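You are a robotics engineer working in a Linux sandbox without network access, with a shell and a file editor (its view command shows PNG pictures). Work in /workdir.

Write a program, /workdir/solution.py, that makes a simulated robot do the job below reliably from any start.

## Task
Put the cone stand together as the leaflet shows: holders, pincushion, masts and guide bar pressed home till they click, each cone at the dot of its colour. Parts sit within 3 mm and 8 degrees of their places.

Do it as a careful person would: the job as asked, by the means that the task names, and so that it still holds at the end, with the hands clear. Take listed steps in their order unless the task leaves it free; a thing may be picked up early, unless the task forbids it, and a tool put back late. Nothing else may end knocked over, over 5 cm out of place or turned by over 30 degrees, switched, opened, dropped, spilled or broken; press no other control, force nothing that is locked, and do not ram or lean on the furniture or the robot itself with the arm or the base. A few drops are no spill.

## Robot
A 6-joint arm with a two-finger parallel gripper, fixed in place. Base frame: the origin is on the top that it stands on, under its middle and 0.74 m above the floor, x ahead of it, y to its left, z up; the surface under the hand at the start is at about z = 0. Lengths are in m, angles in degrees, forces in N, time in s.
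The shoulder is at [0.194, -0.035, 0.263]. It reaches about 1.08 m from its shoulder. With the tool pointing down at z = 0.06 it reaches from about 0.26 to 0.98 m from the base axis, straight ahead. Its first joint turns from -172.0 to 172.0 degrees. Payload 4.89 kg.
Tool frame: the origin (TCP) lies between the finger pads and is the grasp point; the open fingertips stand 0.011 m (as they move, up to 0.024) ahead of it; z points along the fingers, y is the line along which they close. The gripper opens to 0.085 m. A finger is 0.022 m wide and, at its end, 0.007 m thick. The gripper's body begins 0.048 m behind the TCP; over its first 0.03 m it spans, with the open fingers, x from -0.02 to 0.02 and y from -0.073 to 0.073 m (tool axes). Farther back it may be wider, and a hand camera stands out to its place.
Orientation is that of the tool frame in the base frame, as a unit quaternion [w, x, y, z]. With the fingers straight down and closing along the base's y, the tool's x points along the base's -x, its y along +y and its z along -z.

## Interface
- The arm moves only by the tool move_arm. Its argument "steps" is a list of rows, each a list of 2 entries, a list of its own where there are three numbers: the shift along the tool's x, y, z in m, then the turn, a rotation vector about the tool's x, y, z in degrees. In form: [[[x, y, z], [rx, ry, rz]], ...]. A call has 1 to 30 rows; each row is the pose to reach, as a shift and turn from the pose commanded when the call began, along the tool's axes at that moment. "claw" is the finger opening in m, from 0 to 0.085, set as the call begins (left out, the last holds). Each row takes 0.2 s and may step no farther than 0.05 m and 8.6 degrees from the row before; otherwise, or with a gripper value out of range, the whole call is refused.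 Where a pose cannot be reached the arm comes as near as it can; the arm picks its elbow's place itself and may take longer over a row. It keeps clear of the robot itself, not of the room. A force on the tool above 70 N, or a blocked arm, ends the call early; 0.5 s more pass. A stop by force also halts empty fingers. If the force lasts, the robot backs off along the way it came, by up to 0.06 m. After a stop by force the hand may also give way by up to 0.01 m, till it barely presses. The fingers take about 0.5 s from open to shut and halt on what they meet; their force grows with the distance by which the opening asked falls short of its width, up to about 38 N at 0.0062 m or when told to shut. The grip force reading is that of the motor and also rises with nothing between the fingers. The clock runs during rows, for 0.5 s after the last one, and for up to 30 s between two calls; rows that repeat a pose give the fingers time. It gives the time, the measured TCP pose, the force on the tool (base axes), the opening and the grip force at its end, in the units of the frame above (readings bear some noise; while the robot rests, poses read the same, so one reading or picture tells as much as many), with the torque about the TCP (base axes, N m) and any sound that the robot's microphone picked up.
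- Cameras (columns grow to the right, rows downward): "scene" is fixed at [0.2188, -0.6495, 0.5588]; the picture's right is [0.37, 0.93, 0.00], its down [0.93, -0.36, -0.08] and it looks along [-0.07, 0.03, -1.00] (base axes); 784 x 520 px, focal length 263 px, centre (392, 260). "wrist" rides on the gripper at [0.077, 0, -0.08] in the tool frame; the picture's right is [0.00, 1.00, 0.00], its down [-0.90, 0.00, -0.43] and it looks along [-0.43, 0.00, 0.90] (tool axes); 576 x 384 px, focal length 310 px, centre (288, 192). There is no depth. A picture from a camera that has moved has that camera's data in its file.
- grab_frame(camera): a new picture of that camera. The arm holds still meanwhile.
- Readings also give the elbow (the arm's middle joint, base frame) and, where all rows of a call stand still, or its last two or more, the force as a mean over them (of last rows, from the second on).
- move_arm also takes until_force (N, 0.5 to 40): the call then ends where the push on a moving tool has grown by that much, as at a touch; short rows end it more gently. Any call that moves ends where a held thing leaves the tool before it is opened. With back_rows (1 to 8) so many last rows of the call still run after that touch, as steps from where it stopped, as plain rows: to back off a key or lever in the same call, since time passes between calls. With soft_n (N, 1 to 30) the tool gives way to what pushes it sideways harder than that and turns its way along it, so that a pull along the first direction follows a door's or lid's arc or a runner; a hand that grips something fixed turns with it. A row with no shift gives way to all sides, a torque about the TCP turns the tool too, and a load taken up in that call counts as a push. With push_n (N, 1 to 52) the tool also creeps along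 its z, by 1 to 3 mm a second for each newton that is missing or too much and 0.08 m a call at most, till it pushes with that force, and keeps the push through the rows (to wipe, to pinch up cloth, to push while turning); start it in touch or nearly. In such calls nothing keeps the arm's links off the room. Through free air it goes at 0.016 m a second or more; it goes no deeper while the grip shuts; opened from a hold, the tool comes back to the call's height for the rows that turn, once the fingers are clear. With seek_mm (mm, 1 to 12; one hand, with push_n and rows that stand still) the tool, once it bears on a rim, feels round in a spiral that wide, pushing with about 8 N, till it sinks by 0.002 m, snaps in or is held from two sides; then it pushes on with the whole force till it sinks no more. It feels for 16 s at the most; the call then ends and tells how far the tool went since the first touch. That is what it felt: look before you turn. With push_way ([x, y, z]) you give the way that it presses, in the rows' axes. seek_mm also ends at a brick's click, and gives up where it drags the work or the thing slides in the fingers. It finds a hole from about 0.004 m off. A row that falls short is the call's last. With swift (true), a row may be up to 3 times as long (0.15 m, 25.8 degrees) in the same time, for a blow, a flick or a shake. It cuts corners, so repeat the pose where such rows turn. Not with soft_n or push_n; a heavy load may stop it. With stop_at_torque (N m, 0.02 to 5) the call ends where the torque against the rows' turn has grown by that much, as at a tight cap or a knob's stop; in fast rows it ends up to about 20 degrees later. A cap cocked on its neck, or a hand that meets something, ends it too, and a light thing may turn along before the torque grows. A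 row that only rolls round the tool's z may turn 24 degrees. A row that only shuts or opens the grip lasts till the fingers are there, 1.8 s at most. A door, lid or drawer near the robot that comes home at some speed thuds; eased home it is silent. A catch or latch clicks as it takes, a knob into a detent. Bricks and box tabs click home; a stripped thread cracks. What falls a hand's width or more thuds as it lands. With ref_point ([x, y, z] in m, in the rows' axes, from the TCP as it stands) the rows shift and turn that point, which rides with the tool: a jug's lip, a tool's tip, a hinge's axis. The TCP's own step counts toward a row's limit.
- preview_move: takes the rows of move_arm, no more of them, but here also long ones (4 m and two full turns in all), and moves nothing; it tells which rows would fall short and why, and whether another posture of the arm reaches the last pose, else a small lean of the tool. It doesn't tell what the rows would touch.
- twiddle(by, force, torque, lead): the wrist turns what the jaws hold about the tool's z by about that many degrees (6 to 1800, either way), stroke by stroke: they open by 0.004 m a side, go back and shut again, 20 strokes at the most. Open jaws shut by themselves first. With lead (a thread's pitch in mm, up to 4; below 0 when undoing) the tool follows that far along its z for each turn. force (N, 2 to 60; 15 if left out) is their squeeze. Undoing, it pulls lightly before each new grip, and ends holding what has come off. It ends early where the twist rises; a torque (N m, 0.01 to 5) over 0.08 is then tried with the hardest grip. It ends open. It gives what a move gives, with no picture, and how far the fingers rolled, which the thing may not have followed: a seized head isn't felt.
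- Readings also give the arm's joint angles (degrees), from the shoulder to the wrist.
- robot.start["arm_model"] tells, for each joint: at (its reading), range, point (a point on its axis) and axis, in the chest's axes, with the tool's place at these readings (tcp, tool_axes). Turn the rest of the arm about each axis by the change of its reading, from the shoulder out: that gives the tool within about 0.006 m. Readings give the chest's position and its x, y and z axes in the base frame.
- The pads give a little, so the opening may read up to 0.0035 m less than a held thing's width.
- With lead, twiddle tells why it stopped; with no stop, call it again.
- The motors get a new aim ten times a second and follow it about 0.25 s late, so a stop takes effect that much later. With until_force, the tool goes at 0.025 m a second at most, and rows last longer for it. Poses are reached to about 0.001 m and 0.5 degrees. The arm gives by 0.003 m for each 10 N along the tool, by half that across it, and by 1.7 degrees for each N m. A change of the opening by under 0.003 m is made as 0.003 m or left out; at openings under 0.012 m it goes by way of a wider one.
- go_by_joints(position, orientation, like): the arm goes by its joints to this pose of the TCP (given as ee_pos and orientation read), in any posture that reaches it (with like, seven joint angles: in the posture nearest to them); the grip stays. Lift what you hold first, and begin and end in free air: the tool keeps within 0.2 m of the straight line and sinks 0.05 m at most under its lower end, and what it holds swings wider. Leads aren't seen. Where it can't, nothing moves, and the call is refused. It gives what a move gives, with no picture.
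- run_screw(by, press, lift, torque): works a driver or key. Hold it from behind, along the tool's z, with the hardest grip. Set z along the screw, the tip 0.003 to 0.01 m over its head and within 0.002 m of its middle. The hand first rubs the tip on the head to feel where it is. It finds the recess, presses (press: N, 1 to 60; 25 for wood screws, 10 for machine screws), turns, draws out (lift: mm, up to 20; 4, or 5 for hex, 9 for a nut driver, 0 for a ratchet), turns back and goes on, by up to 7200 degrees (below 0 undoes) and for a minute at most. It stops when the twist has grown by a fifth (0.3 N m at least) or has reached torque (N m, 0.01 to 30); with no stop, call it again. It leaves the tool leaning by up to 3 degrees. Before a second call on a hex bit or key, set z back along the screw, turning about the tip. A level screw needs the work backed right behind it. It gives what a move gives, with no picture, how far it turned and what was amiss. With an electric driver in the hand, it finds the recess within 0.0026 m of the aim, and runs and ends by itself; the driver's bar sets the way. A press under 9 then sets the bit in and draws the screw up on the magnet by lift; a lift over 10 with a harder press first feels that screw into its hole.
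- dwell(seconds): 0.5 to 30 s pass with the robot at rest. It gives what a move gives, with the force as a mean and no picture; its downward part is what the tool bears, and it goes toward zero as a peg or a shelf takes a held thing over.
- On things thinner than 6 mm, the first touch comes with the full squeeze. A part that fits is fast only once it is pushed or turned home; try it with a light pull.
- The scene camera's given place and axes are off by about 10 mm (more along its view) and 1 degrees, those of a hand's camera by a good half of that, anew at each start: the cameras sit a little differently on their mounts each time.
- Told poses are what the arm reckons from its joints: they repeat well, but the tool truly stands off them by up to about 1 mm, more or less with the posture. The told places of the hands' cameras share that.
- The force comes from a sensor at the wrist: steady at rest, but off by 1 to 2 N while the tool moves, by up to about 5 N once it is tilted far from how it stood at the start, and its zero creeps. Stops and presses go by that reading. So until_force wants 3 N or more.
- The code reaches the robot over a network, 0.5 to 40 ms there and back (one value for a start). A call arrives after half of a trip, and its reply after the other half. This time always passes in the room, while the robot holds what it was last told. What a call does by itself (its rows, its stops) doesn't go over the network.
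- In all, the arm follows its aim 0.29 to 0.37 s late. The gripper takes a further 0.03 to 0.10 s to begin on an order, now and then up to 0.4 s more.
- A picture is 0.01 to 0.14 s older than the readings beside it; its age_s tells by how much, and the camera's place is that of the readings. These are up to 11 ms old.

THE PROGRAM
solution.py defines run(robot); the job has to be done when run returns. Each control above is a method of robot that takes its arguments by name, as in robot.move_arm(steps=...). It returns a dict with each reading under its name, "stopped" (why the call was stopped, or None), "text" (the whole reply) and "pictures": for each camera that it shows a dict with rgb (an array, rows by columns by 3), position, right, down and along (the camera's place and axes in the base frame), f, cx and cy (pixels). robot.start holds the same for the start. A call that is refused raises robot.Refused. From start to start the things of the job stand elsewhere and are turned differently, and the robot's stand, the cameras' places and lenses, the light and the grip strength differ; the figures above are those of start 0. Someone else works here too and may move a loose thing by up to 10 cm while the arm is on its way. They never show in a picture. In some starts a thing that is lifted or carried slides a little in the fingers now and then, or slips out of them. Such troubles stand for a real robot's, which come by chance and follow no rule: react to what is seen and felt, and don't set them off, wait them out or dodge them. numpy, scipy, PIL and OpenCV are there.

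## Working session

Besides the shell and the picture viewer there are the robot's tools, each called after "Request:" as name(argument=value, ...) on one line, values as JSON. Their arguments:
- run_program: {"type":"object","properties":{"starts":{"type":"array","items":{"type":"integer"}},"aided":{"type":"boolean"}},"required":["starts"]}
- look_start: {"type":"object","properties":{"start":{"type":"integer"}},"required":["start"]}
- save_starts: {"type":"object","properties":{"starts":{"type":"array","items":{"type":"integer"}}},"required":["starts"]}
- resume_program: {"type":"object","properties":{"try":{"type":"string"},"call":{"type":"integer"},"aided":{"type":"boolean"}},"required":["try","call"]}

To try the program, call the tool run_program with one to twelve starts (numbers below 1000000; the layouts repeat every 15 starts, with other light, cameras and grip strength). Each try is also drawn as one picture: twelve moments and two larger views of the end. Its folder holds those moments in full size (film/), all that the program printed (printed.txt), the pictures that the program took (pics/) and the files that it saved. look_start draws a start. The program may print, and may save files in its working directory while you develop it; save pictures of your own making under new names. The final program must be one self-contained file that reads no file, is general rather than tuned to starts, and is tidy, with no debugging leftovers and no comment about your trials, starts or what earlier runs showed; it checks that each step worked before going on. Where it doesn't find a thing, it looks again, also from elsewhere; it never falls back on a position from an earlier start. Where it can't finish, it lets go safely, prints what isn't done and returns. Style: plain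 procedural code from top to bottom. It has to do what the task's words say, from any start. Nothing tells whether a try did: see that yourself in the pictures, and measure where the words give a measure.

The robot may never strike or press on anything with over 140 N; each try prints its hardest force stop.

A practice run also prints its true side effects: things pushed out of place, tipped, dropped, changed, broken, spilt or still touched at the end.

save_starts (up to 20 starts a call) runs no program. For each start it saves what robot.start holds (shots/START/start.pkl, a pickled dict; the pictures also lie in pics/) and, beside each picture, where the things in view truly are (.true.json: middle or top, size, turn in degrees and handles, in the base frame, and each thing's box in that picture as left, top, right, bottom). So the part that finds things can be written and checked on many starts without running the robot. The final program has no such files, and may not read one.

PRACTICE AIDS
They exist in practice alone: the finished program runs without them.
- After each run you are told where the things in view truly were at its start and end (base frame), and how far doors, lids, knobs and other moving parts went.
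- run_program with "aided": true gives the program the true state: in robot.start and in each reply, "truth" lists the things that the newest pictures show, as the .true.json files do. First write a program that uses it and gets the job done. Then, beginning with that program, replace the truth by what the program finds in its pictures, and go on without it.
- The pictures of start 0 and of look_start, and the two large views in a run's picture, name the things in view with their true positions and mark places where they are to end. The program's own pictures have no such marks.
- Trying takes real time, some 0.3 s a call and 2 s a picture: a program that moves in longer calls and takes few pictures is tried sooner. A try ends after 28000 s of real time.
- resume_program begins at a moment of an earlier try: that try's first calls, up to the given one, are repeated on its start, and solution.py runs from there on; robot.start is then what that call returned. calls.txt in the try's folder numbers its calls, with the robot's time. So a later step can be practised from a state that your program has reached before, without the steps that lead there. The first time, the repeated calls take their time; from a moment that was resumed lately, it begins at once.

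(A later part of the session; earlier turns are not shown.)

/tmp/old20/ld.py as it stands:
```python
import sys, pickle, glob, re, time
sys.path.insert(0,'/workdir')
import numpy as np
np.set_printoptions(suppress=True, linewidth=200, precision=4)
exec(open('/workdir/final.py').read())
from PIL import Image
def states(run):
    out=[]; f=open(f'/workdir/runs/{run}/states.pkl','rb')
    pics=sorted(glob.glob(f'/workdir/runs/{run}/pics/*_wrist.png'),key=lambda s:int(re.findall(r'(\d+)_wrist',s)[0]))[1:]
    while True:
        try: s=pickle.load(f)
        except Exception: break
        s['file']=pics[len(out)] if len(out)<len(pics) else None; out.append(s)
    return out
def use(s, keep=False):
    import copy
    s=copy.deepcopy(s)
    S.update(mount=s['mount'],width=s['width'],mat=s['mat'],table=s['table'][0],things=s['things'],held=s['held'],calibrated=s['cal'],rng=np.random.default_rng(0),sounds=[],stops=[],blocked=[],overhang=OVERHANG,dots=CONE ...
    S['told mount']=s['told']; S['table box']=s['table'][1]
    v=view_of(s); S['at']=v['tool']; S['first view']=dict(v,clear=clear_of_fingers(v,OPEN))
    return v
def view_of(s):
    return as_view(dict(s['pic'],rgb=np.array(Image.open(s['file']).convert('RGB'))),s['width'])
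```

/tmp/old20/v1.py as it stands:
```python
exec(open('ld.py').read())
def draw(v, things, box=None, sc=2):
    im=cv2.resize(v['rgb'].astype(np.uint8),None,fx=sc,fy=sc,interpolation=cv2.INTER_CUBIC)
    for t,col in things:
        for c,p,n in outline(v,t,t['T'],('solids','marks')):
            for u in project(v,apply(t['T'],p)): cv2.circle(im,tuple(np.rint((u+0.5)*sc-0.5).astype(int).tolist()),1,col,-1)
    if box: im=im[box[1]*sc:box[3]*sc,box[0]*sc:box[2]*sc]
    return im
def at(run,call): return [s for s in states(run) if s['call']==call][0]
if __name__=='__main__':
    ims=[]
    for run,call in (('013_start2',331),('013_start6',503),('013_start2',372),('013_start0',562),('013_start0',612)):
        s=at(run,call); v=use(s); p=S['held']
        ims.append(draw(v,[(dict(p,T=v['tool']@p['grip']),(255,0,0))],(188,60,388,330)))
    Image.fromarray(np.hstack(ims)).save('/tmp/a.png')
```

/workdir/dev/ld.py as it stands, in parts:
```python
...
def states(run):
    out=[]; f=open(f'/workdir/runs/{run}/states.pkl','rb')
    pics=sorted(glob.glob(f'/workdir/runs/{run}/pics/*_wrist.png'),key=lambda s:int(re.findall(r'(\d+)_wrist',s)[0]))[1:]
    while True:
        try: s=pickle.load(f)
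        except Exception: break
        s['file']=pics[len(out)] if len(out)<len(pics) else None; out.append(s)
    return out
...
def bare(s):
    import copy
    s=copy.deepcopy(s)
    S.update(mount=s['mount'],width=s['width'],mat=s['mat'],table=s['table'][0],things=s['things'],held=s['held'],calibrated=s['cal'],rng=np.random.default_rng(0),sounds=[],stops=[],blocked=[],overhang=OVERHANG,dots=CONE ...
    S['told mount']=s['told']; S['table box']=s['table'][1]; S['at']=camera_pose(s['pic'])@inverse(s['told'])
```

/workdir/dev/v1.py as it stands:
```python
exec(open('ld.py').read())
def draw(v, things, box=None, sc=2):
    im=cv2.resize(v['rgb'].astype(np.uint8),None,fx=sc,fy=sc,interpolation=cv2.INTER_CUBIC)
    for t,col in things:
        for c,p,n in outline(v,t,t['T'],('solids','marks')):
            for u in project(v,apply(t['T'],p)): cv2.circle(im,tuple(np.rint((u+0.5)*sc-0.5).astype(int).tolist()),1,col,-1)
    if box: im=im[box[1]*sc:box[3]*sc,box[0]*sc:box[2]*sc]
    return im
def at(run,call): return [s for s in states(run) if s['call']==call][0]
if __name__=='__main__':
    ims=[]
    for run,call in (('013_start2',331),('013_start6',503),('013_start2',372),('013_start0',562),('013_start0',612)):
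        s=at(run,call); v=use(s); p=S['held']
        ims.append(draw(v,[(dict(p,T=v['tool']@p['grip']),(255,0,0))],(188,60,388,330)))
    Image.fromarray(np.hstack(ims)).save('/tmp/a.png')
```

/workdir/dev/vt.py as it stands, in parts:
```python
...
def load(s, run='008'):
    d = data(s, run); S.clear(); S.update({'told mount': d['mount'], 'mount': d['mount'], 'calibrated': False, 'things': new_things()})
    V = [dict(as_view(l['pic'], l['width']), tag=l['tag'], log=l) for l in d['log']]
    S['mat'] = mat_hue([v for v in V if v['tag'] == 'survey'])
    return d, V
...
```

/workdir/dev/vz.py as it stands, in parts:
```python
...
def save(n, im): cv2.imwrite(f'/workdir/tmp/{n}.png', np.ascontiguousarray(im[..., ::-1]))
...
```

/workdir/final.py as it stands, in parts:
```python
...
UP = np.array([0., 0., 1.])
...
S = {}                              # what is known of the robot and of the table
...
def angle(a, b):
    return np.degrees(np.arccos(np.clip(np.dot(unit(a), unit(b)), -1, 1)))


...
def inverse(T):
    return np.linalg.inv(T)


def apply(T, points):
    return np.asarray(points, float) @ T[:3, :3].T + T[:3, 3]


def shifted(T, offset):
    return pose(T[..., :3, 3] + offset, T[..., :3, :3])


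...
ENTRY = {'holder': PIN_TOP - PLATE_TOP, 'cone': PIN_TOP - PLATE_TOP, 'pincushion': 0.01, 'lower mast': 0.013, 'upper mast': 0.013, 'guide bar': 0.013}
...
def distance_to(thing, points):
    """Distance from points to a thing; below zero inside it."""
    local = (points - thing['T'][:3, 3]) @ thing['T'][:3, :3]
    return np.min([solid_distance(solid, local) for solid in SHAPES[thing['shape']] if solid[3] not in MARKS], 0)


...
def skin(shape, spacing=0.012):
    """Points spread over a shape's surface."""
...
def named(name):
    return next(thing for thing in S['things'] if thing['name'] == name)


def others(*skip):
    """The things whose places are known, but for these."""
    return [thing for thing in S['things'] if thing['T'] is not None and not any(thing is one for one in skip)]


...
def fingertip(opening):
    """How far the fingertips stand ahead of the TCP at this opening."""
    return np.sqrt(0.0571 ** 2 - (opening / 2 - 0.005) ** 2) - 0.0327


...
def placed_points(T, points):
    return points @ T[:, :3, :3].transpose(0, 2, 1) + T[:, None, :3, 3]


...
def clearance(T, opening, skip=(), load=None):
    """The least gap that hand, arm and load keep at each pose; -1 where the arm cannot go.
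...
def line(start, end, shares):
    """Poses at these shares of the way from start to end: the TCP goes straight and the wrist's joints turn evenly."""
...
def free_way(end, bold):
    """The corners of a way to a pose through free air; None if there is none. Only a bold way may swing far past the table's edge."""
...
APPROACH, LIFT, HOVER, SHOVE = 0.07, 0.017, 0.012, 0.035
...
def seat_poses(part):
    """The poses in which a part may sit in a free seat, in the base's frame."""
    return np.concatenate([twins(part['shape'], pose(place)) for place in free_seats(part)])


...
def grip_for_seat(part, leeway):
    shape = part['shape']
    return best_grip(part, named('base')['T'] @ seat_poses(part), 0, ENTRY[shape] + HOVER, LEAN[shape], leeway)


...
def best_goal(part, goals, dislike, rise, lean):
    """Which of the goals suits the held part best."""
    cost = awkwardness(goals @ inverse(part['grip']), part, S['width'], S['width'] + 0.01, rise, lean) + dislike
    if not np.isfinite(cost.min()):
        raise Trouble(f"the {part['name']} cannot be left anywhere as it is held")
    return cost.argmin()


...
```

```bash
cd /workdir; cmp solution.py runs/046_start309/solution.py && echo same; python3 - <<'E'
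import numpy as np
# true end poses: base(x,y,yaw), red, yellow, green, blue, mast, pincushion, yaws of lower/upper/bar
D={309:[(.203,-.49,95),(.234,-.592),(.228,-.523),(.222,-.455),(.215,-.386),(.155,-.495),(.15,-.395),(95,-85,95)],
310:[(.305,-.423,-6),(.2,-.434),(.268,-.442),(.336,-.449),(.405,-.456),(.31,-.376),(.409,-.39),(174,174,174)],
311:[(.427,.245,-77),(.382,.341),(.398,.273),(.414,.207),(.43,.139),(.473,.256),(.493,.158),(104,103,-77)],
312:[(.27,-.478,83),(.28,-.584),(.288,-.515),(.296,-.446),(.304,-.378),(.223,-.473),(.238,-.374),(-96,-96,85)],
313:[(.34,-.44,171),(.446,-.436),(.378,-.424),(.309,-.413),(.242,-.401),(.332,-.488),(.234,-.467),(171,171,-9)],
314:[(.314,-.475,176),(.419,-.46),(.35,-.455),(.281,-.451),(.212,-.445),(.31,-.523),(.211,-.512),(177,176,-5)],
315:[(.221,-.48,-69),(.164,-.391),(.189,-.455),(.213,-.52),(.237,-.584),(.266,-.463),(.298,-.558),(-69,-70,-70)],
316:[(.47,.228,-128),(.516,.323),(.474,.268),(.431,.214),(.389,.159),(.508,.198),(.443,.122),(52,52,52)],
317:[(.313,-.48,-40),(.219,-.431),(.272,-.474),(.325,-.519),(.378,-.563),(.343,-.443),(.418,-.51),(140,140,140)],
318:[(.334,-.473,142),(.429,-.519),(.375,-.476),(.319,-.435),(.265,-.392),(.305,-.511),(.228,-.447),(143,143,143)],
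319:[(.334,-.475,10),(.236,-.516),(.304,-.503),(.372,-.491),(.44,-.479),(.325,-.428),(.424,-.414),(-170,-170,10)],
320:[(.305,-.457,32),(.23,-.531),(.288,-.495),(.346,-.458),(.404,-.42),(.279,-.417),(.366,-.367),(-148,-148,32)]}
seat=np.array([(x,-.022) for x in (-.1035,-.0345,.0345,.1035)]+[(0,.048),(.1,.044)])
for s,d in D.items():
    a=np.radians(d[0][2]); R=np.array([[np.cos(a),-np.sin(a)],[np.sin(a),np.cos(a)]])
    e=np.linalg.norm((np.array(d[1:7])-d[0][:2])@R-seat,axis=1)*1000
    print(s,e.round(1),[(y-d[0][2]+90)%180-90 for y in d[7]])
E
cd runs; for s in 309 315 312; do python3 - $s <<'E'
import json,glob,sys,numpy as np
s=sys.argv[1]; calls=[l.split() for l in open(f'046_start{s}/calls.txt')]
g=[c for c in calls if c[3]=='grab_frame']; fs=sorted(glob.glob(f'046_start{s}/pics/*wrist.json'))[1:]
print(s, ' | '.join(f"{c[0]}:{f[-14:-11]} {np.round(json.load(open(f))['position'],2).tolist()}".replace(', ',',') for c,f in list(zip(g,fs))[-34:]))
E
done
```

```text
same
309 [0.8 0.6 1.3 1.4 0.8 0.9] [0, 0, 0]
310 [0.2 0.8 1.1 0.7 0.7 0.3] [0, 0, 0]
311 [0.3 0.7 0.9 1.2 0.8 0.8] [1, 0, 0]
312 [1.  0.4 0.4 0.5 1.1 0.8] [1, 1, 2]
313 [1.6 0.6 0.4 1.3 0.8 0.9] [0, 0, 0]
314 [0.3 0.5 0.4 0.9 0.7 0.2] [1, 0, -1]
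315 [0.7 1.1 0.2 0.8 0.3 0.4] [0, -1, -1]
316 [0.4 0.7 0.6 1.  0.5 0.2] [0, 0, 0]
317 [0.9 0.8 0.3 0.4 0.9 0.6] [0, 0, 0]
318 [0.4 0.9 1.5 1.  0.6 0.9] [1, 1, 1]
319 [1.4 0.4 0.4 0.4 0.7 0.9] [0, 0, 0]
320 [1.2 1.2 0.6 0.9 0.9 0.6] [0, 0, 0]
309 271:311 [0.07,-0.82,0.23] | 278:318 [0.16,-0.41,0.26] | 283:323 [0.16,-0.41,0.24] | 286:327 [0.14,-0.63,0.22] | 288:329 [0.31,-0.61,0.22] | 291:332 [0.28,-0.65,0.23] | 298:339 [0.25,-0.32,0.26] | 303:344 [0.25,-0.32,0.24] | 306:348 [0.27,-0.18,0.26] | 309:351 [0.19,-0.32,0.21] | 312:354 [0.2,-0.2,0.26] | 320:363 [0.15,-0.44,0.25] | 330:373 [0.26,-0.07,0.25] | 333:376 [0.4,-0.15,0.21] | 336:379 [0.41,-0.13,0.2] | 343:387 [0.15,-0.39,0.28] | 355:400 [0.33,-0.2,0.22] | 357:402 [0.3,-0.25,0.22] | 361:406 [0.16,-0.24,0.22] | 368:413 [0.13,-0.29,0.38] | 370:416 [0.23,-0.42,0.36] | 373:419 [0.46,-0.23,0.36] | 375:421 [0.46,-0.44,0.36] | 378:424 [0.34,-0.2,0.23] | 380:426 [0.27,-0.28,0.23] | 382:428 [0.28,-0.27,0.23] | 384:430 [0.44,-0.12,0.35] | 387:434 [0.17,-0.26,0.26] | 393:440 [0.17,-0.62,0.37] | 396:443 [0.17,-0.62,0.33] | 399:446 [0.17,-0.67,0.38] | 410:458 [0.27,-0.41,0.25] | 412:460 [0.33,-0.64,0.27] | 415:463 [0.17,-0.47,0.27]
315 383:429 [0.21,-0.2,0.27] | 386:432 [0.37,-0.15,0.23] | 389:435 [0.35,-0.23,0.23] | 397:444 [0.23,-0.38,0.22] | 408:455 [0.26,-0.07,0.27] | 411:458 [0.42,-0.11,0.22] | 414:461 [0.41,-0.13,0.2] | 421:468 [0.23,-0.36,0.28] | 432:480 [0.34,-0.21,0.23] | 434:482 [0.3,-0.25,0.23] | 437:485 [0.32,-0.01,0.18] | 443:491 [0.26,-0.31,0.34] | 451:500 [0.43,-0.29,0.36] | 453:502 [0.25,-0.42,0.36] | 456:505 [0.59,-0.43,0.37] | 459:508 [0.59,-0.49,0.25] | 461:510 [0.43,-0.33,0.22] | 463:512 [0.43,-0.33,0.22] | 465:515 [0.31,-0.52,0.22] | 468:518 [0.35,-0.31,0.12] | 475:525 [0.29,-0.43,0.37] | 478:528 [0.64,-0.36,0.36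] | 480:530 [0.46,-0.6,0.35] | 483:533 [0.55,-0.57,0.25] | 485:535 [0.55,-0.35,0.22] | 487:538 [0.54,-0.34,0.22] | 489:540 [0.56,-0.56,0.25] | 493:544 [0.38,-0.29,0.12] | 502:553 [0.28,-0.66,0.25] | 505:556 [0.28,-0.66,0.21] | 508:560 [0.24,-0.71,0.21] | 518:570 [0.12,-0.43,0.27] | 520:572 [0.13,-0.62,0.23] | 523:575 [0.26,-0.5,0.29]
312 314:356 [0.26,-0.31,0.26] | 319:362 [0.26,-0.31,0.24] | 322:365 [0.21,-0.2,0.25] | 325:368 [0.34,-0.28,0.21] | 328:371 [0.34,-0.22,0.23] | 336:380 [0.24,-0.38,0.22] | 346:390 [0.21,-0.09,0.24] | 349:393 [0.35,-0.15,0.2] | 352:396 [0.38,-0.1,0.17] | 359:404 [0.24,-0.36,0.26] | 366:411 [0.24,-0.32,0.27] | 377:423 [0.28,-0.26,0.22] | 379:425 [0.24,-0.3,0.22] | 383:429 [0.16,-0.22,0.22] | 390:436 [0.18,-0.29,0.38] | 392:438 [0.24,-0.43,0.36] | 396:443 [0.43,-0.44,0.36] | 398:445 [0.52,-0.33,0.35] | 401:448 [0.33,-0.28,0.23] | 403:450 [0.36,-0.18,0.23] | 405:452 [0.36,-0.2,0.23] | 407:454 [0.32,-0.3,0.23] | 410:458 [0.21,-0.17,0.23] | 417:465 [0.23,-0.39,0.35] | 428:477 [0.36,-0.42,0.25] | 430:479 [0.4,-0.62,0.27] | 433:482 [0.24,-0.49,0.27] | 436:485 [0.17,-0.49,0.38] | 438:487 [0.09,-0.33,0.35] | 440:489 [0.56,-0.21,0.35] | 442:491 [0.47,-0.55,0.35] | 444:493 [0.36,-0.53,0.25] | 446:496 [0.34,-0.3,0.27] | 450:500 [0.24,-0.5,0.27]
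```

View /workdir/runs/046_start316/film.png

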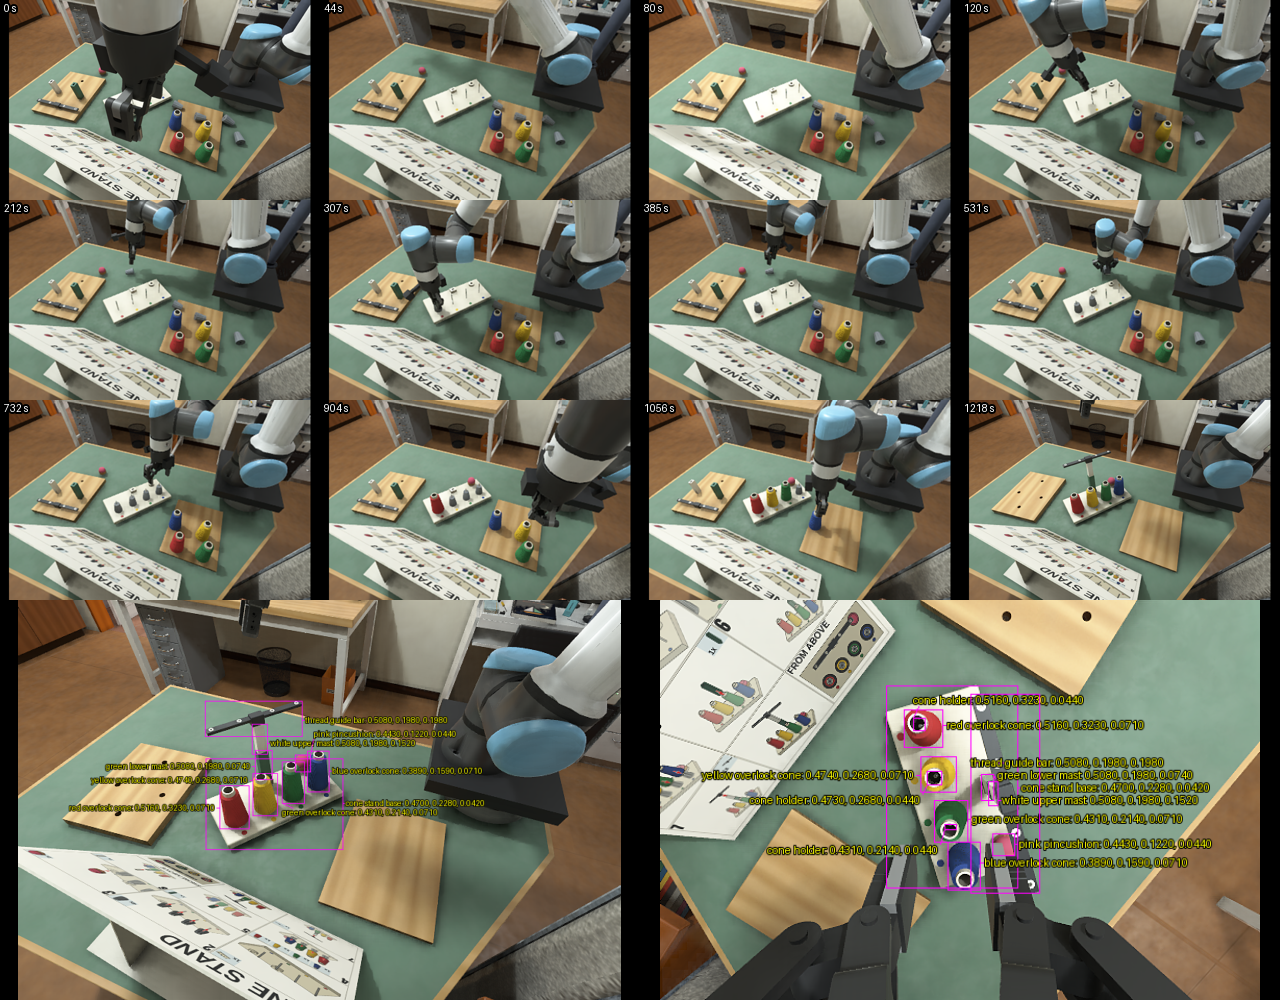

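```bash
cd /workdir/runs; python3 - <<'E'
from PIL import Image, ImageDraw
ids=[(309,'406'),(309,'424'),(312,'429'),(315,'485'),(315,'491'),(315,'518')]
W=Image.new('RGB',(3*480,2*320))
for i,(s,n) in enumerate(ids):
    im=Image.open(f'046_start{s}/pics/{n}_wrist.png').resize((480,320)); ImageDraw.Draw(im).text((3,3),f'{s} {n}',fill=(255,255,0)); W.paste(im,(i%3*480,i//3*320))
W.save('/tmp/m.png')
E
awk 'NF>4' 046_start316/calls.txt | head; sed -n '437,451p' 046_start315/calls.txt | tr '\n' ';'; cat ../dev/mkres.py; cat /tmp/body.py; grep -H "==== guide bar (failures 0)" 0{38,41,42,45}_start{60,69,75,84,90,99,120}/log.txt 2>/dev/null | cut -c1-50
```

```text
437 965.6 s grab_frame;438 969.3 s move_arm;439 970.1 s move_arm;440 971.1 s move_arm;441 972.3 s move_arm;442 977.9 s move_arm;443 978.0 s grab_frame;444 981.1 s move_arm;445 983.5 s move_arm;446 986.7 s move_arm;447 993.1 s move_arm;448 994.1 s move_arm;449 996.1 s move_arm;450 999.1 s move_arm;451 999.1 s grab_frame;# mkres.py RUN CALL body.py -> /tmp/res.py : experiment that starts with the state at that grab_frame call
import sys
exec(open('v1.py').read().split("if __name__")[0])
s=at(sys.argv[1],int(sys.argv[2])); s.pop('file'); s.pop('truth')
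dots=eval(re.findall(r"learn_table -> (\(.*\))",open(f'/workdir/runs/{sys.argv[1]}/log.txt').read())[0])
open('/tmp/res.py','w').write(f'''
def run(robot):
    s = pickle.loads({pickle.dumps(s)!r})
    R = _Spy(robot); _D['call'] = s['call']
    S.clear(); S.update(robot=R, mount=s['mount'], width=s['width'], mat=s['mat'], table=s['table'][0], things=s['things'], held=s['held'], calibrated=True,
        rng=np.random.default_rng(0), sounds=[], stops=[], blocked=[], overhang=OVERHANG, dots={dots!r})
    S['told mount'] = s['told']; S['table box'] = s['table'][1]
    S['first view'] = as_view(R.grab_frame(camera='wrist')['pictures']['wrist'], OPEN); note(R.dwell(seconds=0.5))
'''+''.join('    '+l for l in open(sys.argv[3])))
assemble()
print([p['name'] for p in S['things'] if p['shape'] in PARTS and not p.get('sure')])
038_start60/log.txt: 419   908  advance ==== guide
038_start69/log.txt: 353   757  advance ==== guide
038_start75/log.txt: 410   882  advance ==== guide
041_start84/log.txt: 313   655  advance ==== guide
042_start90/log.txt: 401   884  advance ==== guide
042_start99/log.txt: 312   680  advance ==== guide
045_start120/log.txt: 376   825  advance ==== guid
```

View /tmp/m.png

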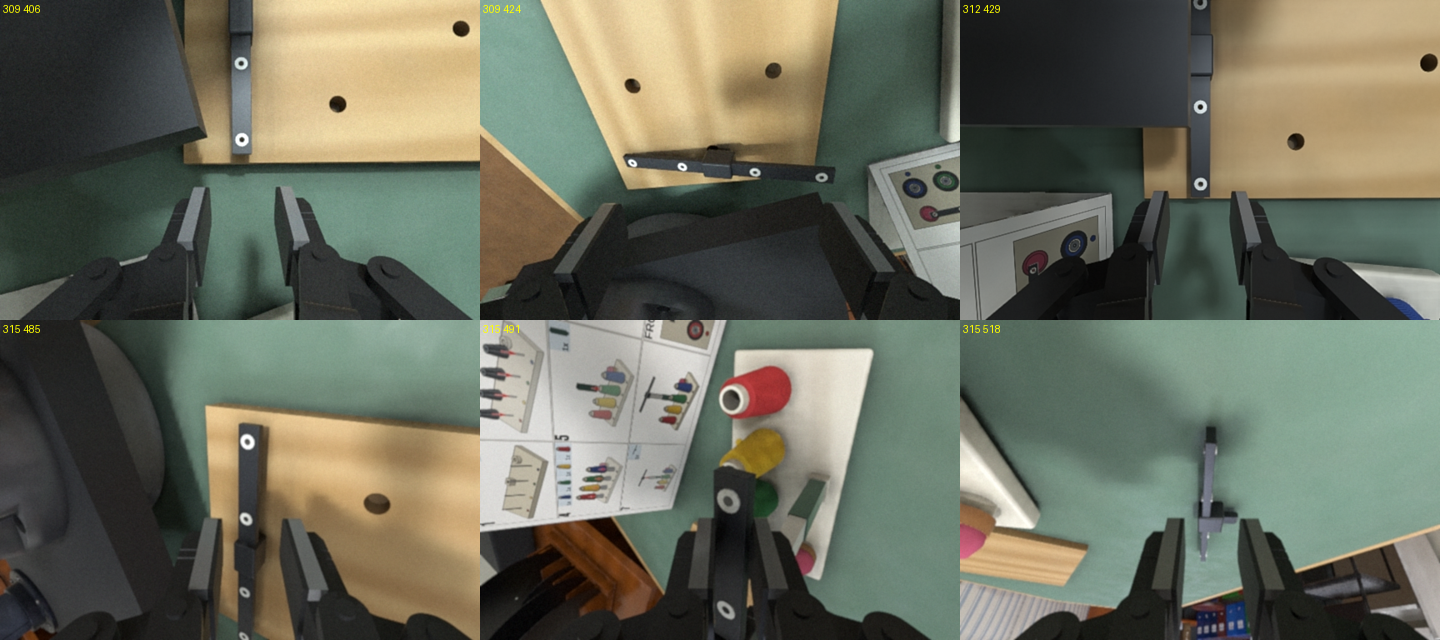

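```bash
cd /workdir/runs; sed -n '361,368p' 046_start309/calls.txt | tr '\n' ';'; echo; sed -n '383,390p' 046_start312/calls.txt | tr '\n' ';'; echo; cd ../dev; cat > /tmp/t3.py <<'E'
import sys; sys.path.insert(0,'/workdir/dev')
from ld import *
for run in sys.argv[1:]:
    st=states(run)
    call=int([l for l in open(f'/workdir/runs/{run}/log.txt') if 'take guide bar' in l][0].split()[0])
    s=[s for s in st if s['call']>call][0]; bare(s); part=named('guide bar')
    for leeway in (0,0.05,0.15):
        g=grip_for_seat(part,leeway)
        if g: break
    T,G,w,o=g; S['width']=w; S['at']=shifted(T@G,LIFT*UP)
    print(run,'leeway',leeway,'tilt %.0f'%angle((T@G)[:3,2],-UP),'at',np.round(apply(G,UP*fingertip(w))*1000),'roll %.0f'%np.degrees(np.arcsin(G[2,1])),'open',round(o,4),'gap %.1f'%(1000*clearance(T@G,o,[part])[0]))
    part.update(T=None,grip=inverse(G),width=w); S['held']=part
    base,rise,free=named('base'),ENTRY['guide bar']+HOVER,seat_poses(part)
    seat=free[best_goal(part,base['T']@free,0,rise,106)]
    way=free_way(shifted(base['T']@seat@G,(rise+0.015)*UP),True)
    a=S['at']; print('   start',a[:3,3].round(3))
    for b in way:
        f=line(a,b,np.linspace(0,1,200)); pts=placed_points(f,apply(part['grip'],skin('guide bar',0.003)))
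        print('   ->',b[:3,3].round(3),'least gap bar-stand %.1f'%(1000*distance_to(named('robot stand'),pts.reshape(-1,3)).min()),' others %.1f'%(1000*min(distance_to(t,pts.reshape(-1,3)).min() for t in others(part,named('robot stand'))))); a=b
E
python3 /tmp/t3.py 042_start99 041_start84 045_start132 > /tmp/o1 & python3 /tmp/t3.py 045_start120 042_start90 038_start60 > /tmp/o2; wait; cat /tmp/o1 /tmp/o2
```

```text
361 797.8 s grab_frame;362 801.3 s move_arm;363 802.3 s move_arm;364 803.3 s move_arm;365 804.5 s move_arm;366 806.8 s move_arm;367 809.8 s move_arm;368 809.8 s grab_frame;
383 845.6 s grab_frame;384 849.1 s move_arm;385 850.2 s move_arm;386 851.3 s move_arm;387 852.5 s move_arm;388 855.2 s move_arm;389 859.0 s move_arm;390 859.0 s grab_frame;
042_start99 leeway 0 tilt 30 at [69.  2. 12.] roll -30 open 0.0205 gap 11.8
   start [ 0.222 -0.066  0.069]
   -> [ 0.222 -0.066  0.16 ] least gap bar-stand 12.1  others 3.9
   -> [ 0.159 -0.425  0.266] least gap bar-stand 39.8  others 18.6
041_start84 leeway 0 tilt 30 at [94.  0. 13.] roll 0 open 0.0305 gap 6.4
   start [ 0.167 -0.233  0.07 ]
   -> [ 0.164 -0.407  0.38 ] least gap bar-stand 14.2  others 3.7
   -> [ 0.165 -0.601  0.267] least gap bar-stand 163.6  others 27.0
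045_start132 leeway 0 tilt 10 at [86.  0.  5.] roll 0 open 0.0305 gap 18.7
   start [ 0.157 -0.256  0.066]
   -> [ 0.217 -0.256  0.106] least gap bar-stand 5.9  others 4.6
   -> [ 0.217 -0.256  0.16 ] least gap bar-stand 55.1  others 44.6
   -> [ 0.22  -0.56   0.262] least gap bar-stand 62.7  others 14.0
045_start120 leeway 0 tilt 30 at [69.  2. 12.] roll -30 open 0.0235 gap 10.7
   start [ 0.224 -0.059  0.069]
   -> [ 0.224 -0.059  0.16 ] least gap bar-stand 5.4  others 4.2
   -> [ 0.252 -0.395  0.266] least gap bar-stand 38.7  others 17.2
042_start90 leeway 0 tilt 30 at [69.  2. 12.] roll -30 open 0.0205 gap 10.2
   start [ 0.224 -0.059  0.068]
   -> [ 0.224 -0.059  0.16 ] least gap bar-stand 5.2  others 3.5
   -> [ 0.252 -0.395  0.265] least gap bar-stand 38.7  others 17.3
038_start60 leeway 0 tilt 30 at [69.  2. 12.] roll -30 open 0.0205 gap 10.0
   start [ 0.224 -0.059  0.068]
   -> [ 0.224 -0.059  0.16 ] least gap bar-stand 5.5  others 3.4
   -> [ 0.31  -0.367  0.265] least gap bar-stand 38.8  others 20.6
```

Request:
run_program(starts=[321,322,323,330,331,336,337,338,339,341])

```text
start 321: the program ran to its end; ended at 1053 s after 478 calls; force stops 0; side effects: none; picture: runs/047_start321/film.png
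truly, at the start (base frame, m): cone stand base middle [0.301, -0.475, 0.042], turned -148.0 degrees; red overlock cone middle [0.16, -0.717, 0.058], turned 180.0 degrees; yellow overlock cone middle [0.235, -0.813, 0.058], turned 180.0 degrees; green overlock cone middle [0.091, -0.918, 0.022], turned -12.0 degrees; blue overlock cone middle [0.235, -0.717, 0.058], turned 180.0 degrees; cone holder middle [0.355, -0.864, 0.024], turned 164.0 degrees; cone holder middle [0.351, -0.731, 0.024], turned 157.0 degrees; cone holder middle [0.298, -0.831, 0.031], turned 180.0 degrees; cone holder middle [0.298, -0.699, 0.031], turned 180.0 degrees; green lower mast middle [0.252, -0.25, 0.055], turned 176.0 degrees; white upper mast middle [0.26, -0.13, 0.048], turned 176.0 degrees; thread guide bar middle [0.182, -0.185, 0.024], turned 86.0 degrees; pink pincushion middle [0.497, -0.223, 0.02], turned 73.0 degrees; cone stand leaflet middle [-0.015, -0.48, 0.133], turned 90.0 degrees
truly, at the end (base frame, m): cone stand base middle [0.301, -0.474, 0.042], turned -149.0 degrees; red overlock cone middle [0.378, -0.401, 0.071], turned -163.0 degrees; yellow overlock cone middle [0.319, -0.437, 0.071], turned -166.0 degrees; green overlock cone middle [0.259, -0.474, 0.071], turned -137.0 degrees; blue overlock cone middle [0.201, -0.51, 0.071], turned 180.0 degrees; cone holder middle [0.26, -0.473, 0.044], turned -167.0 degrees; cone holder middle [0.201, -0.509, 0.044], turned 177.0 degrees; green lower mast middle [0.326, -0.515, 0.074], turned -149.0 degrees; white upper mast middle [0.326, -0.515, 0.152], turned -149.0 degrees; thread guide bar middle [0.326, -0.515, 0.198], turned 32.0 degrees; pink pincushion middle [0.238, -0.564, 0.044], turned -92.0 degrees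; mast board middle [0.271, -0.191, 0.01], turned 86.0 degrees
Trying again: the green cone slipped out of the fingers.
The cone stand is put together.

start 322: the program ran to its end; ended at 1046 s after 476 calls; force stops 0; side effects: none; picture: runs/047_start322/film.png
truly, at the start (base frame, m): cone stand base middle [0.338, -0.508, 0.042], turned 29.0 degrees; red overlock cone middle [0.16, -0.717, 0.058], turned -180.0 degrees; yellow overlock cone middle [0.266, -0.846, 0.058], turned -95.0 degrees; green overlock cone middle [0.183, -0.864, 0.058], turned 157.0 degrees; blue overlock cone middle [0.235, -0.717, 0.058], turned -180.0 degrees; cone holder middle [0.354, -0.75, 0.024], turned 158.0 degrees; cone holder middle [0.391, -0.677, 0.024], turned -42.0 degrees; cone holder middle [0.349, -0.888, 0.019], turned -27.0 degrees; cone holder middle [0.298, -0.699, 0.031], turned -180.0 degrees; green lower mast middle [0.277, -0.231, 0.055], turned -164.0 degrees; white upper mast middle [0.245, -0.115, 0.048], turned -164.0 degrees; thread guide bar middle [0.189, -0.193, 0.024], turned 106.0 degrees; pink pincushion middle [0.427, -0.146, 0.02], turned 30.0 degrees; cone stand leaflet middle [-0.012, -0.499, 0.133], turned 88.0 degrees
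truly, at the end (base frame, m): cone stand base middle [0.337, -0.508, 0.042], turned 29.0 degrees; red overlock cone middle [0.258, -0.577, 0.071], turned -169.0 degrees; yellow overlock cone middle [0.318, -0.544, 0.071], turned -81.0 degrees; green overlock cone middle [0.379, -0.51, 0.071], turned 170.0 degrees; blue overlock cone middle [0.439, -0.477, 0.071], turned -166.0 degrees; cone holder middle [0.378, -0.51, 0.045], turned -108.0 degrees; cone holder middle [0.439, -0.477, 0.044], turned -100.0 degrees; green lower mast middle [0.314, -0.466, 0.074], turned -151.0 degrees; white upper mast middle [0.314, -0.466, 0.152], turned -151.0 degrees; thread guide bar middle [0.314, -0.466, 0.198], turned -151.0 degrees; pink pincushion middle [0.404, -0.421, 0.044], turned -22.0 degrees; cone board middle [0.26, -0.765, 0.005], turned 90.0 degrees
Trying again: the holder slipped out of the fingers.
Trying again: the blue cone slipped out of the fingers.
The cone stand is put together.

start 323: the program ran to its end; ended at 1005 s after 455 calls; force stops 0; side effects: none; picture: runs/047_start323/film.png
truly, at the start (base frame, m): cone stand base middle [0.203, -0.47, 0.042], turned 97.0 degrees; red overlock cone middle [0.16, -0.717, 0.058], turned 180.0 degrees; yellow overlock cone middle [0.21, -0.844, 0.058], turned 20.0 degrees; green overlock cone middle [0.128, -0.806, 0.058], turned -99.0 degrees; blue overlock cone middle [0.235, -0.717, 0.058], turned 180.0 degrees; cone holder middle [0.362, -0.859, 0.024], turned 36.0 degrees; cone holder middle [0.386, -0.664, 0.024], turned 115.0 degrees; cone holder middle [0.297, -0.837, 0.024], turned 69.0 degrees; cone holder middle [0.308, -0.72, 0.024], turned -139.0 degrees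; green lower mast middle [0.238, -0.253, 0.055], turned -179.0 degrees; white upper mast middle [0.236, -0.133, 0.048], turned -179.0 degrees; thread guide bar middle [0.162, -0.194, 0.024], turned 91.0 degrees; pink pincushion middle [0.434, -0.204, 0.021], turned 167.0 degrees; cone stand leaflet middle [-0.017, -0.478, 0.133], turned 92.0 degrees; mast board middle [0.252, -0.193, 0.01], turned 91.0 degrees; cone board middle [0.26, -0.765, 0.005], turned 90.0 degrees
truly, at the end (base frame, m): cone stand base middle [0.203, -0.47, 0.042], turned 97.0 degrees; red overlock cone middle [0.236, -0.571, 0.071], turned -170.0 degrees; yellow overlock cone middle [0.228, -0.502, 0.071], turned 31.0 degrees; green overlock cone middle [0.221, -0.433, 0.071], turned -97.0 degrees; blue overlock cone middle [0.213, -0.365, 0.071], turned 177.0 degrees; cone holder middle [0.229, -0.502, 0.044], turned -101.0 degrees; cone holder middle [0.221, -0.433, 0.044], turned -86.0 degrees; green lower mast middle [0.155, -0.475, 0.074], turned 97.0 degrees; white upper mast middle [0.155, -0.475, 0.152], turned -83.0 degrees; thread guide bar middle [0.155, -0.475, 0.198], turned 96.0 degrees; pink pincushion middle [0.148, -0.376, 0.044], turned 116.0 degrees; cone stand leaflet middle [-0.017, -0.478, 0.133], turned 92.0 degrees; mast board middle [0.252, -0.193, 0.01], turned 91.0 degrees; cone board middle [0.26, -0.765, 0.005], turned 90.0 degrees
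Trying again: the holder slipped out of the fingers.
The cone stand is put together.

start 330: the program ran to its end; ended at 1041 s after 478 calls; force stops 0; side effects: none; picture: runs/047_start330/film.png
truly, at the start (base frame, m): cone stand base middle [0.221, -0.48, 0.042], turned -69.0 degrees; red overlock cone middle [0.161, -0.738, 0.058], turned 77.0 degrees; yellow overlock cone middle [0.202, -0.822, 0.058], turned 157.0 degrees; green overlock cone middle [0.049, -0.848, 0.022], turned 93.0 degrees; blue overlock cone middle [0.235, -0.717, 0.058], turned 180.0 degrees; cone holder middle [0.36, -0.831, 0.031], turned 180.0 degrees; cone holder middle [0.36, -0.699, 0.031], turned 180.0 degrees; cone holder middle [0.3, -0.857, 0.024], turned 61.0 degrees; cone holder middle [0.31, -0.746, 0.024], turned 80.0 degrees; green lower mast middle [0.247, -0.202, 0.055], turned 163.0 degrees; white upper mast middle [0.283, -0.087, 0.048], turned 163.0 degrees; thread guide bar middle [0.194, -0.122, 0.024], turned 73.0 degrees; pink pincushion middle [0.361, -0.174, 0.03], turned 163.0 degrees; cone stand leaflet middle [-0.024, -0.456, 0.133], turned 90.0 degrees; vinyl record middle [-0.223, -1.14, 0.168], turned 180.0 degrees; vinyl single middle [-0.17, -1.133, 0.099], turned -90.0 degrees
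truly, at the end (base frame, m): cone stand base middle [0.221, -0.48, 0.042], turned -69.0 degrees; red overlock cone middle [0.164, -0.39, 0.071], turned 82.0 degrees; yellow overlock cone middle [0.188, -0.455, 0.071], turned 162.0 degrees; green overlock cone middle [0.213, -0.52, 0.071], turned 148.0 degrees; blue overlock cone middle [0.237, -0.584, 0.071], turned 180.0 degrees; cone holder middle [0.237, -0.584, 0.044], turned 173.0 degrees; cone holder middle [0.189, -0.455, 0.044], turned -126.0 degrees; cone holder middle [0.213, -0.52, 0.044], turned 111.0 degrees; green lower mast middle [0.266, -0.463, 0.074], turned -69.0 degrees; white upper mast middle [0.266, -0.463, 0.152], turned -69.0 degrees; thread guide bar middle [0.266, -0.463, 0.198], turned 110.0 degrees; pink pincushion middle [0.298, -0.558, 0.044], turned 152.0 degrees; cone stand leaflet middle [-0.024, -0.456, 0.133], turned 90.0 degrees; mast board middle [0.28, -0.149, 0.01], turned 73.0 degrees
Trying again: the fingers missed the holder.
Trying again: the holder slipped out of the fingers.
The cone stand is put together.

start 331: the program ran to its end; ended at 1265 s after 565 calls; force stops 0; side effects: none; picture: runs/047_start331/film.png
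truly, at the start (base frame, m): cone stand base middle [0.47, 0.228, 0.042], turned -128.0 degrees; red overlock cone middle [0.233, 0.39, 0.058], turned 90.0 degrees; yellow overlock cone middle [0.152, 0.312, 0.058], turned -16.0 degrees; green overlock cone middle [0.137, 0.39, 0.058], turned 90.0 degrees; blue overlock cone middle [0.265, 0.303, 0.058], turned -81.0 degrees; cone holder middle [0.057, 0.202, 0.018], turned -141.0 degrees; cone holder middle [0.281, 0.205, 0.024], turned 120.0 degrees; cone holder middle [0.013, 0.268, 0.015], turned 29.0 degrees; cone holder middle [0.174, 0.232, 0.024], turned 141.0 degrees; green lower mast middle [0.717, 0.319, 0.055], turned 95.0 degrees; white upper mast middle [0.837, 0.329, 0.048], turned 95.0 degrees; thread guide bar middle [0.77, 0.399, 0.024], turned 5.0 degrees; pink pincushion middle [0.736, 0.118, 0.021], turned -136.0 degrees; cone board middle [0.185, 0.29, 0.005], turned 0.0 degrees; cone stand leaflet middle [0.407, 0.555, 0.133], turned -4.0 degrees
truly, at the end (base frame, m): cone stand base middle [0.473, 0.223, 0.042], turned -129.0 degrees; red overlock cone middle [0.521, 0.318, 0.071], turned 66.0 degrees; yellow overlock cone middle [0.478, 0.264, 0.071], turned -51.0 degrees; green overlock cone middle [0.435, 0.21, 0.071], turned 41.0 degrees; blue overlock cone middle [0.391, 0.157, 0.071], turned -158.0 degrees; cone holder middle [0.478, 0.264, 0.044], turned -2.0 degrees; cone holder middle [0.435, 0.21, 0.044], turned 63.0 degrees; green lower mast middle [0.511, 0.193, 0.074], turned 51.0 degrees; white upper mast middle [0.511, 0.193, 0.152], turned 51.0 degrees; thread guide bar middle [0.511, 0.193, 0.198], turned 52.0 degrees; pink pincushion middle [0.445, 0.118, 0.044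], turned 120.0 degrees; cone stand leaflet middle [0.407, 0.555, 0.133], turned -4.0 degrees; cone board middle [0.185, 0.29, 0.005], turned 0.0 degrees; mast board middle [0.778, 0.309, 0.01], turned 5.0 degrees
Trying again: the pincushion slipped out of the fingers.
Trying again: the pincushion cannot be left anywhere as it is held.
The cone stand is put together.

start 336: the program ran to its end; ended at 1138 s after 507 calls; force stops 0; side effects: none; picture: runs/047_start336/film.png
truly, at the start (base frame, m): cone stand base middle [0.301, -0.475, 0.042], turned -148.0 degrees; red overlock cone middle [0.16, -0.717, 0.058], turned 180.0 degrees; yellow overlock cone middle [0.235, -0.813, 0.058], turned 180.0 degrees; green overlock cone middle [0.091, -0.918, 0.022], turned -12.0 degrees; blue overlock cone middle [0.235, -0.717, 0.058], turned 180.0 degrees; cone holder middle [0.355, -0.864, 0.024], turned 164.0 degrees; cone holder middle [0.351, -0.731, 0.024], turned 157.0 degrees; cone holder middle [0.298, -0.831, 0.031], turned 180.0 degrees; cone holder middle [0.298, -0.699, 0.031], turned 180.0 degrees; green lower mast middle [0.252, -0.25, 0.055], turned 176.0 degrees; white upper mast middle [0.26, -0.13, 0.048], turned 176.0 degrees; thread guide bar middle [0.182, -0.185, 0.024], turned 86.0 degrees; pink pincushion middle [0.497, -0.223, 0.02], turned 73.0 degrees; mast board middle [0.271, -0.191, 0.01], turned 86.0 degrees
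truly, at the end (base frame, m): cone stand base middle [0.301, -0.475, 0.042], turned -148.0 degrees; red overlock cone middle [0.378, -0.402, 0.071], turned -156.0 degrees; yellow overlock cone middle [0.319, -0.438, 0.071], turned -167.0 degrees; green overlock cone middle [0.26, -0.475, 0.071], turned 55.0 degrees; blue overlock cone middle [0.202, -0.511, 0.071], turned 179.0 degrees; cone holder middle [0.319, -0.438, 0.044], turned -133.0 degrees; cone holder middle [0.26, -0.475, 0.044], turned 176.0 degrees; green lower mast middle [0.327, -0.516, 0.074], turned -148.0 degrees; white upper mast middle [0.327, -0.516, 0.152], turned -148.0 degrees; thread guide bar middle [0.327, -0.516, 0.198], turned 32.0 degrees; pink pincushion middle [0.24, -0.565, 0.044], turned -21.0 degrees; cone stand leaflet middle [-0.015, -0.48, 0.133], turned 90.0 degrees; mast board middle [0.271, -0.191, 0.01], turned 86.0 degrees; cone board middle [0.26, -0.765, 0.005], turned 90.0 degrees
Trying again: the pincushion slipped out of the fingers.
Trying again: the pincushion cannot be left anywhere as it is held.
The cone stand is put together.

start 337: the program ran to its end; ended at 927 s after 416 calls; force stops 0; side effects: none; picture: runs/047_start337/film.png
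truly, at the start (base frame, m): cone stand base middle [0.338, -0.508, 0.042], turned 29.0 degrees; red overlock cone middle [0.16, -0.717, 0.058], turned -180.0 degrees; yellow overlock cone middle [0.266, -0.846, 0.058], turned -95.0 degrees; green overlock cone middle [0.183, -0.864, 0.058], turned 157.0 degrees; blue overlock cone middle [0.235, -0.717, 0.058], turned -180.0 degrees; cone holder middle [0.354, -0.75, 0.024], turned 158.0 degrees; cone holder middle [0.391, -0.677, 0.024], turned -42.0 degrees; cone holder middle [0.349, -0.888, 0.019], turned -27.0 degrees; cone holder middle [0.298, -0.699, 0.031], turned -180.0 degrees; green lower mast middle [0.277, -0.231, 0.055], turned -164.0 degrees; white upper mast middle [0.245, -0.115, 0.048], turned -164.0 degrees; thread guide bar middle [0.189, -0.193, 0.024], turned 106.0 degrees; pink pincushion middle [0.427, -0.146, 0.02], turned 30.0 degrees; mast board middle [0.276, -0.169, 0.01], turned 106.0 degrees; cone stand leaflet middle [-0.012, -0.499, 0.133], turned 88.0 degrees
truly, at the end (base frame, m): cone stand base middle [0.338, -0.508, 0.042], turned 29.0 degrees; red overlock cone middle [0.258, -0.577, 0.071], turned -169.0 degrees; yellow overlock cone middle [0.318, -0.544, 0.071], turned -87.0 degrees; green overlock cone middle [0.379, -0.51, 0.071], turned 175.0 degrees; blue overlock cone middle [0.439, -0.477, 0.071], turned -158.0 degrees; cone holder middle [0.379, -0.511, 0.044], turned -116.0 degrees; cone holder middle [0.318, -0.544, 0.044], turned -116.0 degrees; green lower mast middle [0.315, -0.466, 0.074], turned -151.0 degrees; white upper mast middle [0.315, -0.466, 0.152], turned -151.0 degrees; thread guide bar middle [0.315, -0.466, 0.198], turned 28.0 degrees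; pink pincushion middle [0.404, -0.421, 0.044], turned -25.0 degrees; cone board middle [0.26, -0.765, 0.005], turned 90.0 degrees; cone stand leaflet middle [-0.012, -0.499, 0.133], turned 88.0 degrees; mast board middle [0.276, -0.169, 0.01], turned 106.0 degrees
The cone stand is put together.

start 338: the program ran to its end; ended at 1090 s after 484 calls; force stops 0; side effects: none; picture: runs/047_start338/film.png
truly, at the start (base frame, m): cone stand base middle [0.203, -0.47, 0.042], turned 97.0 degrees; red overlock cone middle [0.16, -0.717, 0.058], turned 180.0 degrees; yellow overlock cone middle [0.21, -0.844, 0.058], turned 20.0 degrees; green overlock cone middle [0.128, -0.806, 0.058], turned -99.0 degrees; blue overlock cone middle [0.235, -0.717, 0.058], turned 180.0 degrees; cone holder middle [0.362, -0.859, 0.024], turned 36.0 degrees; cone holder middle [0.386, -0.664, 0.024], turned 115.0 degrees; cone holder middle [0.297, -0.837, 0.024], turned 69.0 degrees; cone holder middle [0.308, -0.72, 0.024], turned -139.0 degrees; green lower mast middle [0.238, -0.253, 0.055], turned -179.0 degrees; white upper mast middle [0.236, -0.133, 0.048], turned -179.0 degrees; thread guide bar middle [0.162, -0.194, 0.024], turned 91.0 degrees; pink pincushion middle [0.434, -0.204, 0.021], turned 167.0 degrees; mast board middle [0.252, -0.193, 0.01], turned 91.0 degrees
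truly, at the end (base frame, m): cone stand base middle [0.203, -0.469, 0.042], turned 96.0 degrees; red overlock cone middle [0.236, -0.569, 0.071], turned -174.0 degrees; yellow overlock cone middle [0.229, -0.501, 0.071], turned 11.0 degrees; green overlock cone middle [0.22, -0.432, 0.071], turned -83.0 degrees; blue overlock cone middle [0.214, -0.364, 0.071], turned 175.0 degrees; cone holder middle [0.236, -0.57, 0.045], turned -124.0 degrees; cone holder middle [0.213, -0.364, 0.044], turned -121.0 degrees; green lower mast middle [0.155, -0.474, 0.074], turned -84.0 degrees; white upper mast middle [0.155, -0.474, 0.152], turned -84.0 degrees; thread guide bar middle [0.155, -0.474, 0.198], turned 97.0 degrees; pink pincushion middle [0.148, -0.375, 0.044], turned -159.0 degrees; cone stand leaflet middle [-0.017, -0.478, 0.133], turned 92.0 degrees; mast board middle [0.252, -0.193, 0.01], turned 91.0 degrees
Trying again: the fingers missed the pincushion.
The cone stand is put together.

start 339: the simulator could not run this start; take another

start 341: the program ran to its end; ended at 864 s after 392 calls; force stops 0; side effects: none; picture: runs/047_start341/film.png
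truly, at the start (base frame, m): cone stand base middle [0.427, 0.245, 0.042], turned -77.0 degrees; red overlock cone middle [0.233, 0.39, 0.058], turned 90.0 degrees; yellow overlock cone middle [0.137, 0.315, 0.058], turned 90.0 degrees; green overlock cone middle [0.133, 0.406, 0.058], turned -108.0 degrees; blue overlock cone middle [0.233, 0.315, 0.058], turned 90.0 degrees; cone holder middle [0.119, 0.19, 0.031], turned 90.0 degrees; cone holder middle [0.282, 0.173, 0.024], turned -57.0 degrees; cone holder middle [0.119, 0.252, 0.031], turned 90.0 degrees; cone holder middle [0.22, 0.242, 0.024], turned -1.0 degrees; green lower mast middle [0.733, 0.313, 0.055], turned 96.0 degrees; white upper mast middle [0.852, 0.326, 0.048], turned 96.0 degrees; thread guide bar middle [0.784, 0.394, 0.024], turned 6.0 degrees; pink pincushion middle [0.789, 0.113, 0.021], turned 91.0 degrees; cone board middle [0.185, 0.29, 0.005], turned 0.0 degrees
truly, at the end (base frame, m): cone stand base middle [0.427, 0.245, 0.042], turned -77.0 degrees; red overlock cone middle [0.381, 0.341, 0.071], turned 65.0 degrees; yellow overlock cone middle [0.398, 0.274, 0.071], turned 51.0 degrees; green overlock cone middle [0.413, 0.207, 0.071], turned -177.0 degrees; blue overlock cone middle [0.429, 0.139, 0.071], turned 55.0 degrees; cone holder middle [0.397, 0.274, 0.044], turned -127.0 degrees; cone holder middle [0.413, 0.207, 0.044], turned 48.0 degrees; green lower mast middle [0.473, 0.256, 0.074], turned 103.0 degrees; white upper mast middle [0.473, 0.256, 0.152], turned 103.0 degrees; thread guide bar middle [0.473, 0.256, 0.198], turned -77.0 degrees; pink pincushion middle [0.493, 0.158, 0.044], turned 93.0 degrees; cone board middle [0.185, 0.29, 0.005], turned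 0.0 degrees; cone stand leaflet middle [0.45, 0.567, 0.133], turned 1.0 degrees
The cone stand is put together.
```

Request:
run_program(starts=[354])

```text
start 354: the program ran to its end; ended at 820 s after 359 calls; force stops 0; side effects: none; picture: runs/048_start354/film.png
truly, at the start (base frame, m): cone stand base middle [0.203, -0.491, 0.042], turned 95.0 degrees; red overlock cone middle [0.16, -0.717, 0.058], turned 180.0 degrees; yellow overlock cone middle [0.235, -0.813, 0.058], turned 180.0 degrees; green overlock cone middle [0.145, -0.844, 0.058], turned 68.0 degrees; blue overlock cone middle [0.235, -0.717, 0.058], turned 180.0 degrees; cone holder middle [0.36, -0.831, 0.031], turned 180.0 degrees; cone holder middle [0.352, -0.712, 0.024], turned -18.0 degrees; cone holder middle [0.298, -0.831, 0.031], turned 180.0 degrees; cone holder middle [0.298, -0.699, 0.031], turned 180.0 degrees; green lower mast middle [0.251, -0.208, 0.055], turned 165.0 degrees; white upper mast middle [0.282, -0.092, 0.048], turned 165.0 degrees; thread guide bar middle [0.194, -0.131, 0.024], turned 75.0 degrees; pink pincushion middle [0.363, -0.176, 0.03], turned 165.0 degrees; cone stand leaflet middle [0.004, -0.493, 0.133], turned 90.0 degrees; cone board middle [0.26, -0.765, 0.005], turned 90.0 degrees
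truly, at the end (base frame, m): cone stand base middle [0.203, -0.491, 0.042], turned 95.0 degrees; red overlock cone middle [0.235, -0.592, 0.071], turned -178.0 degrees; yellow overlock cone middle [0.228, -0.524, 0.071], turned 178.0 degrees; green overlock cone middle [0.222, -0.455, 0.071], turned 93.0 degrees; blue overlock cone middle [0.215, -0.386, 0.071], turned -176.0 degrees; cone holder middle [0.235, -0.592, 0.044], turned -177.0 degrees; cone holder middle [0.222, -0.455, 0.044], turned 177.0 degrees; cone holder middle [0.228, -0.523, 0.044], turned 177.0 degrees; green lower mast middle [0.155, -0.496, 0.074], turned -84.0 degrees; white upper mast middle [0.155, -0.496, 0.152], turned -84.0 degrees; thread guide bar middle [0.155, -0.496, 0.198], turned 95.0 degrees; pink pincushion middle [0.15, -0.396, 0.044], turned 116.0 degrees; cone stand leaflet middle [0.004, -0.493, 0.133], turned 90.0 degrees
The cone stand is put together.
```

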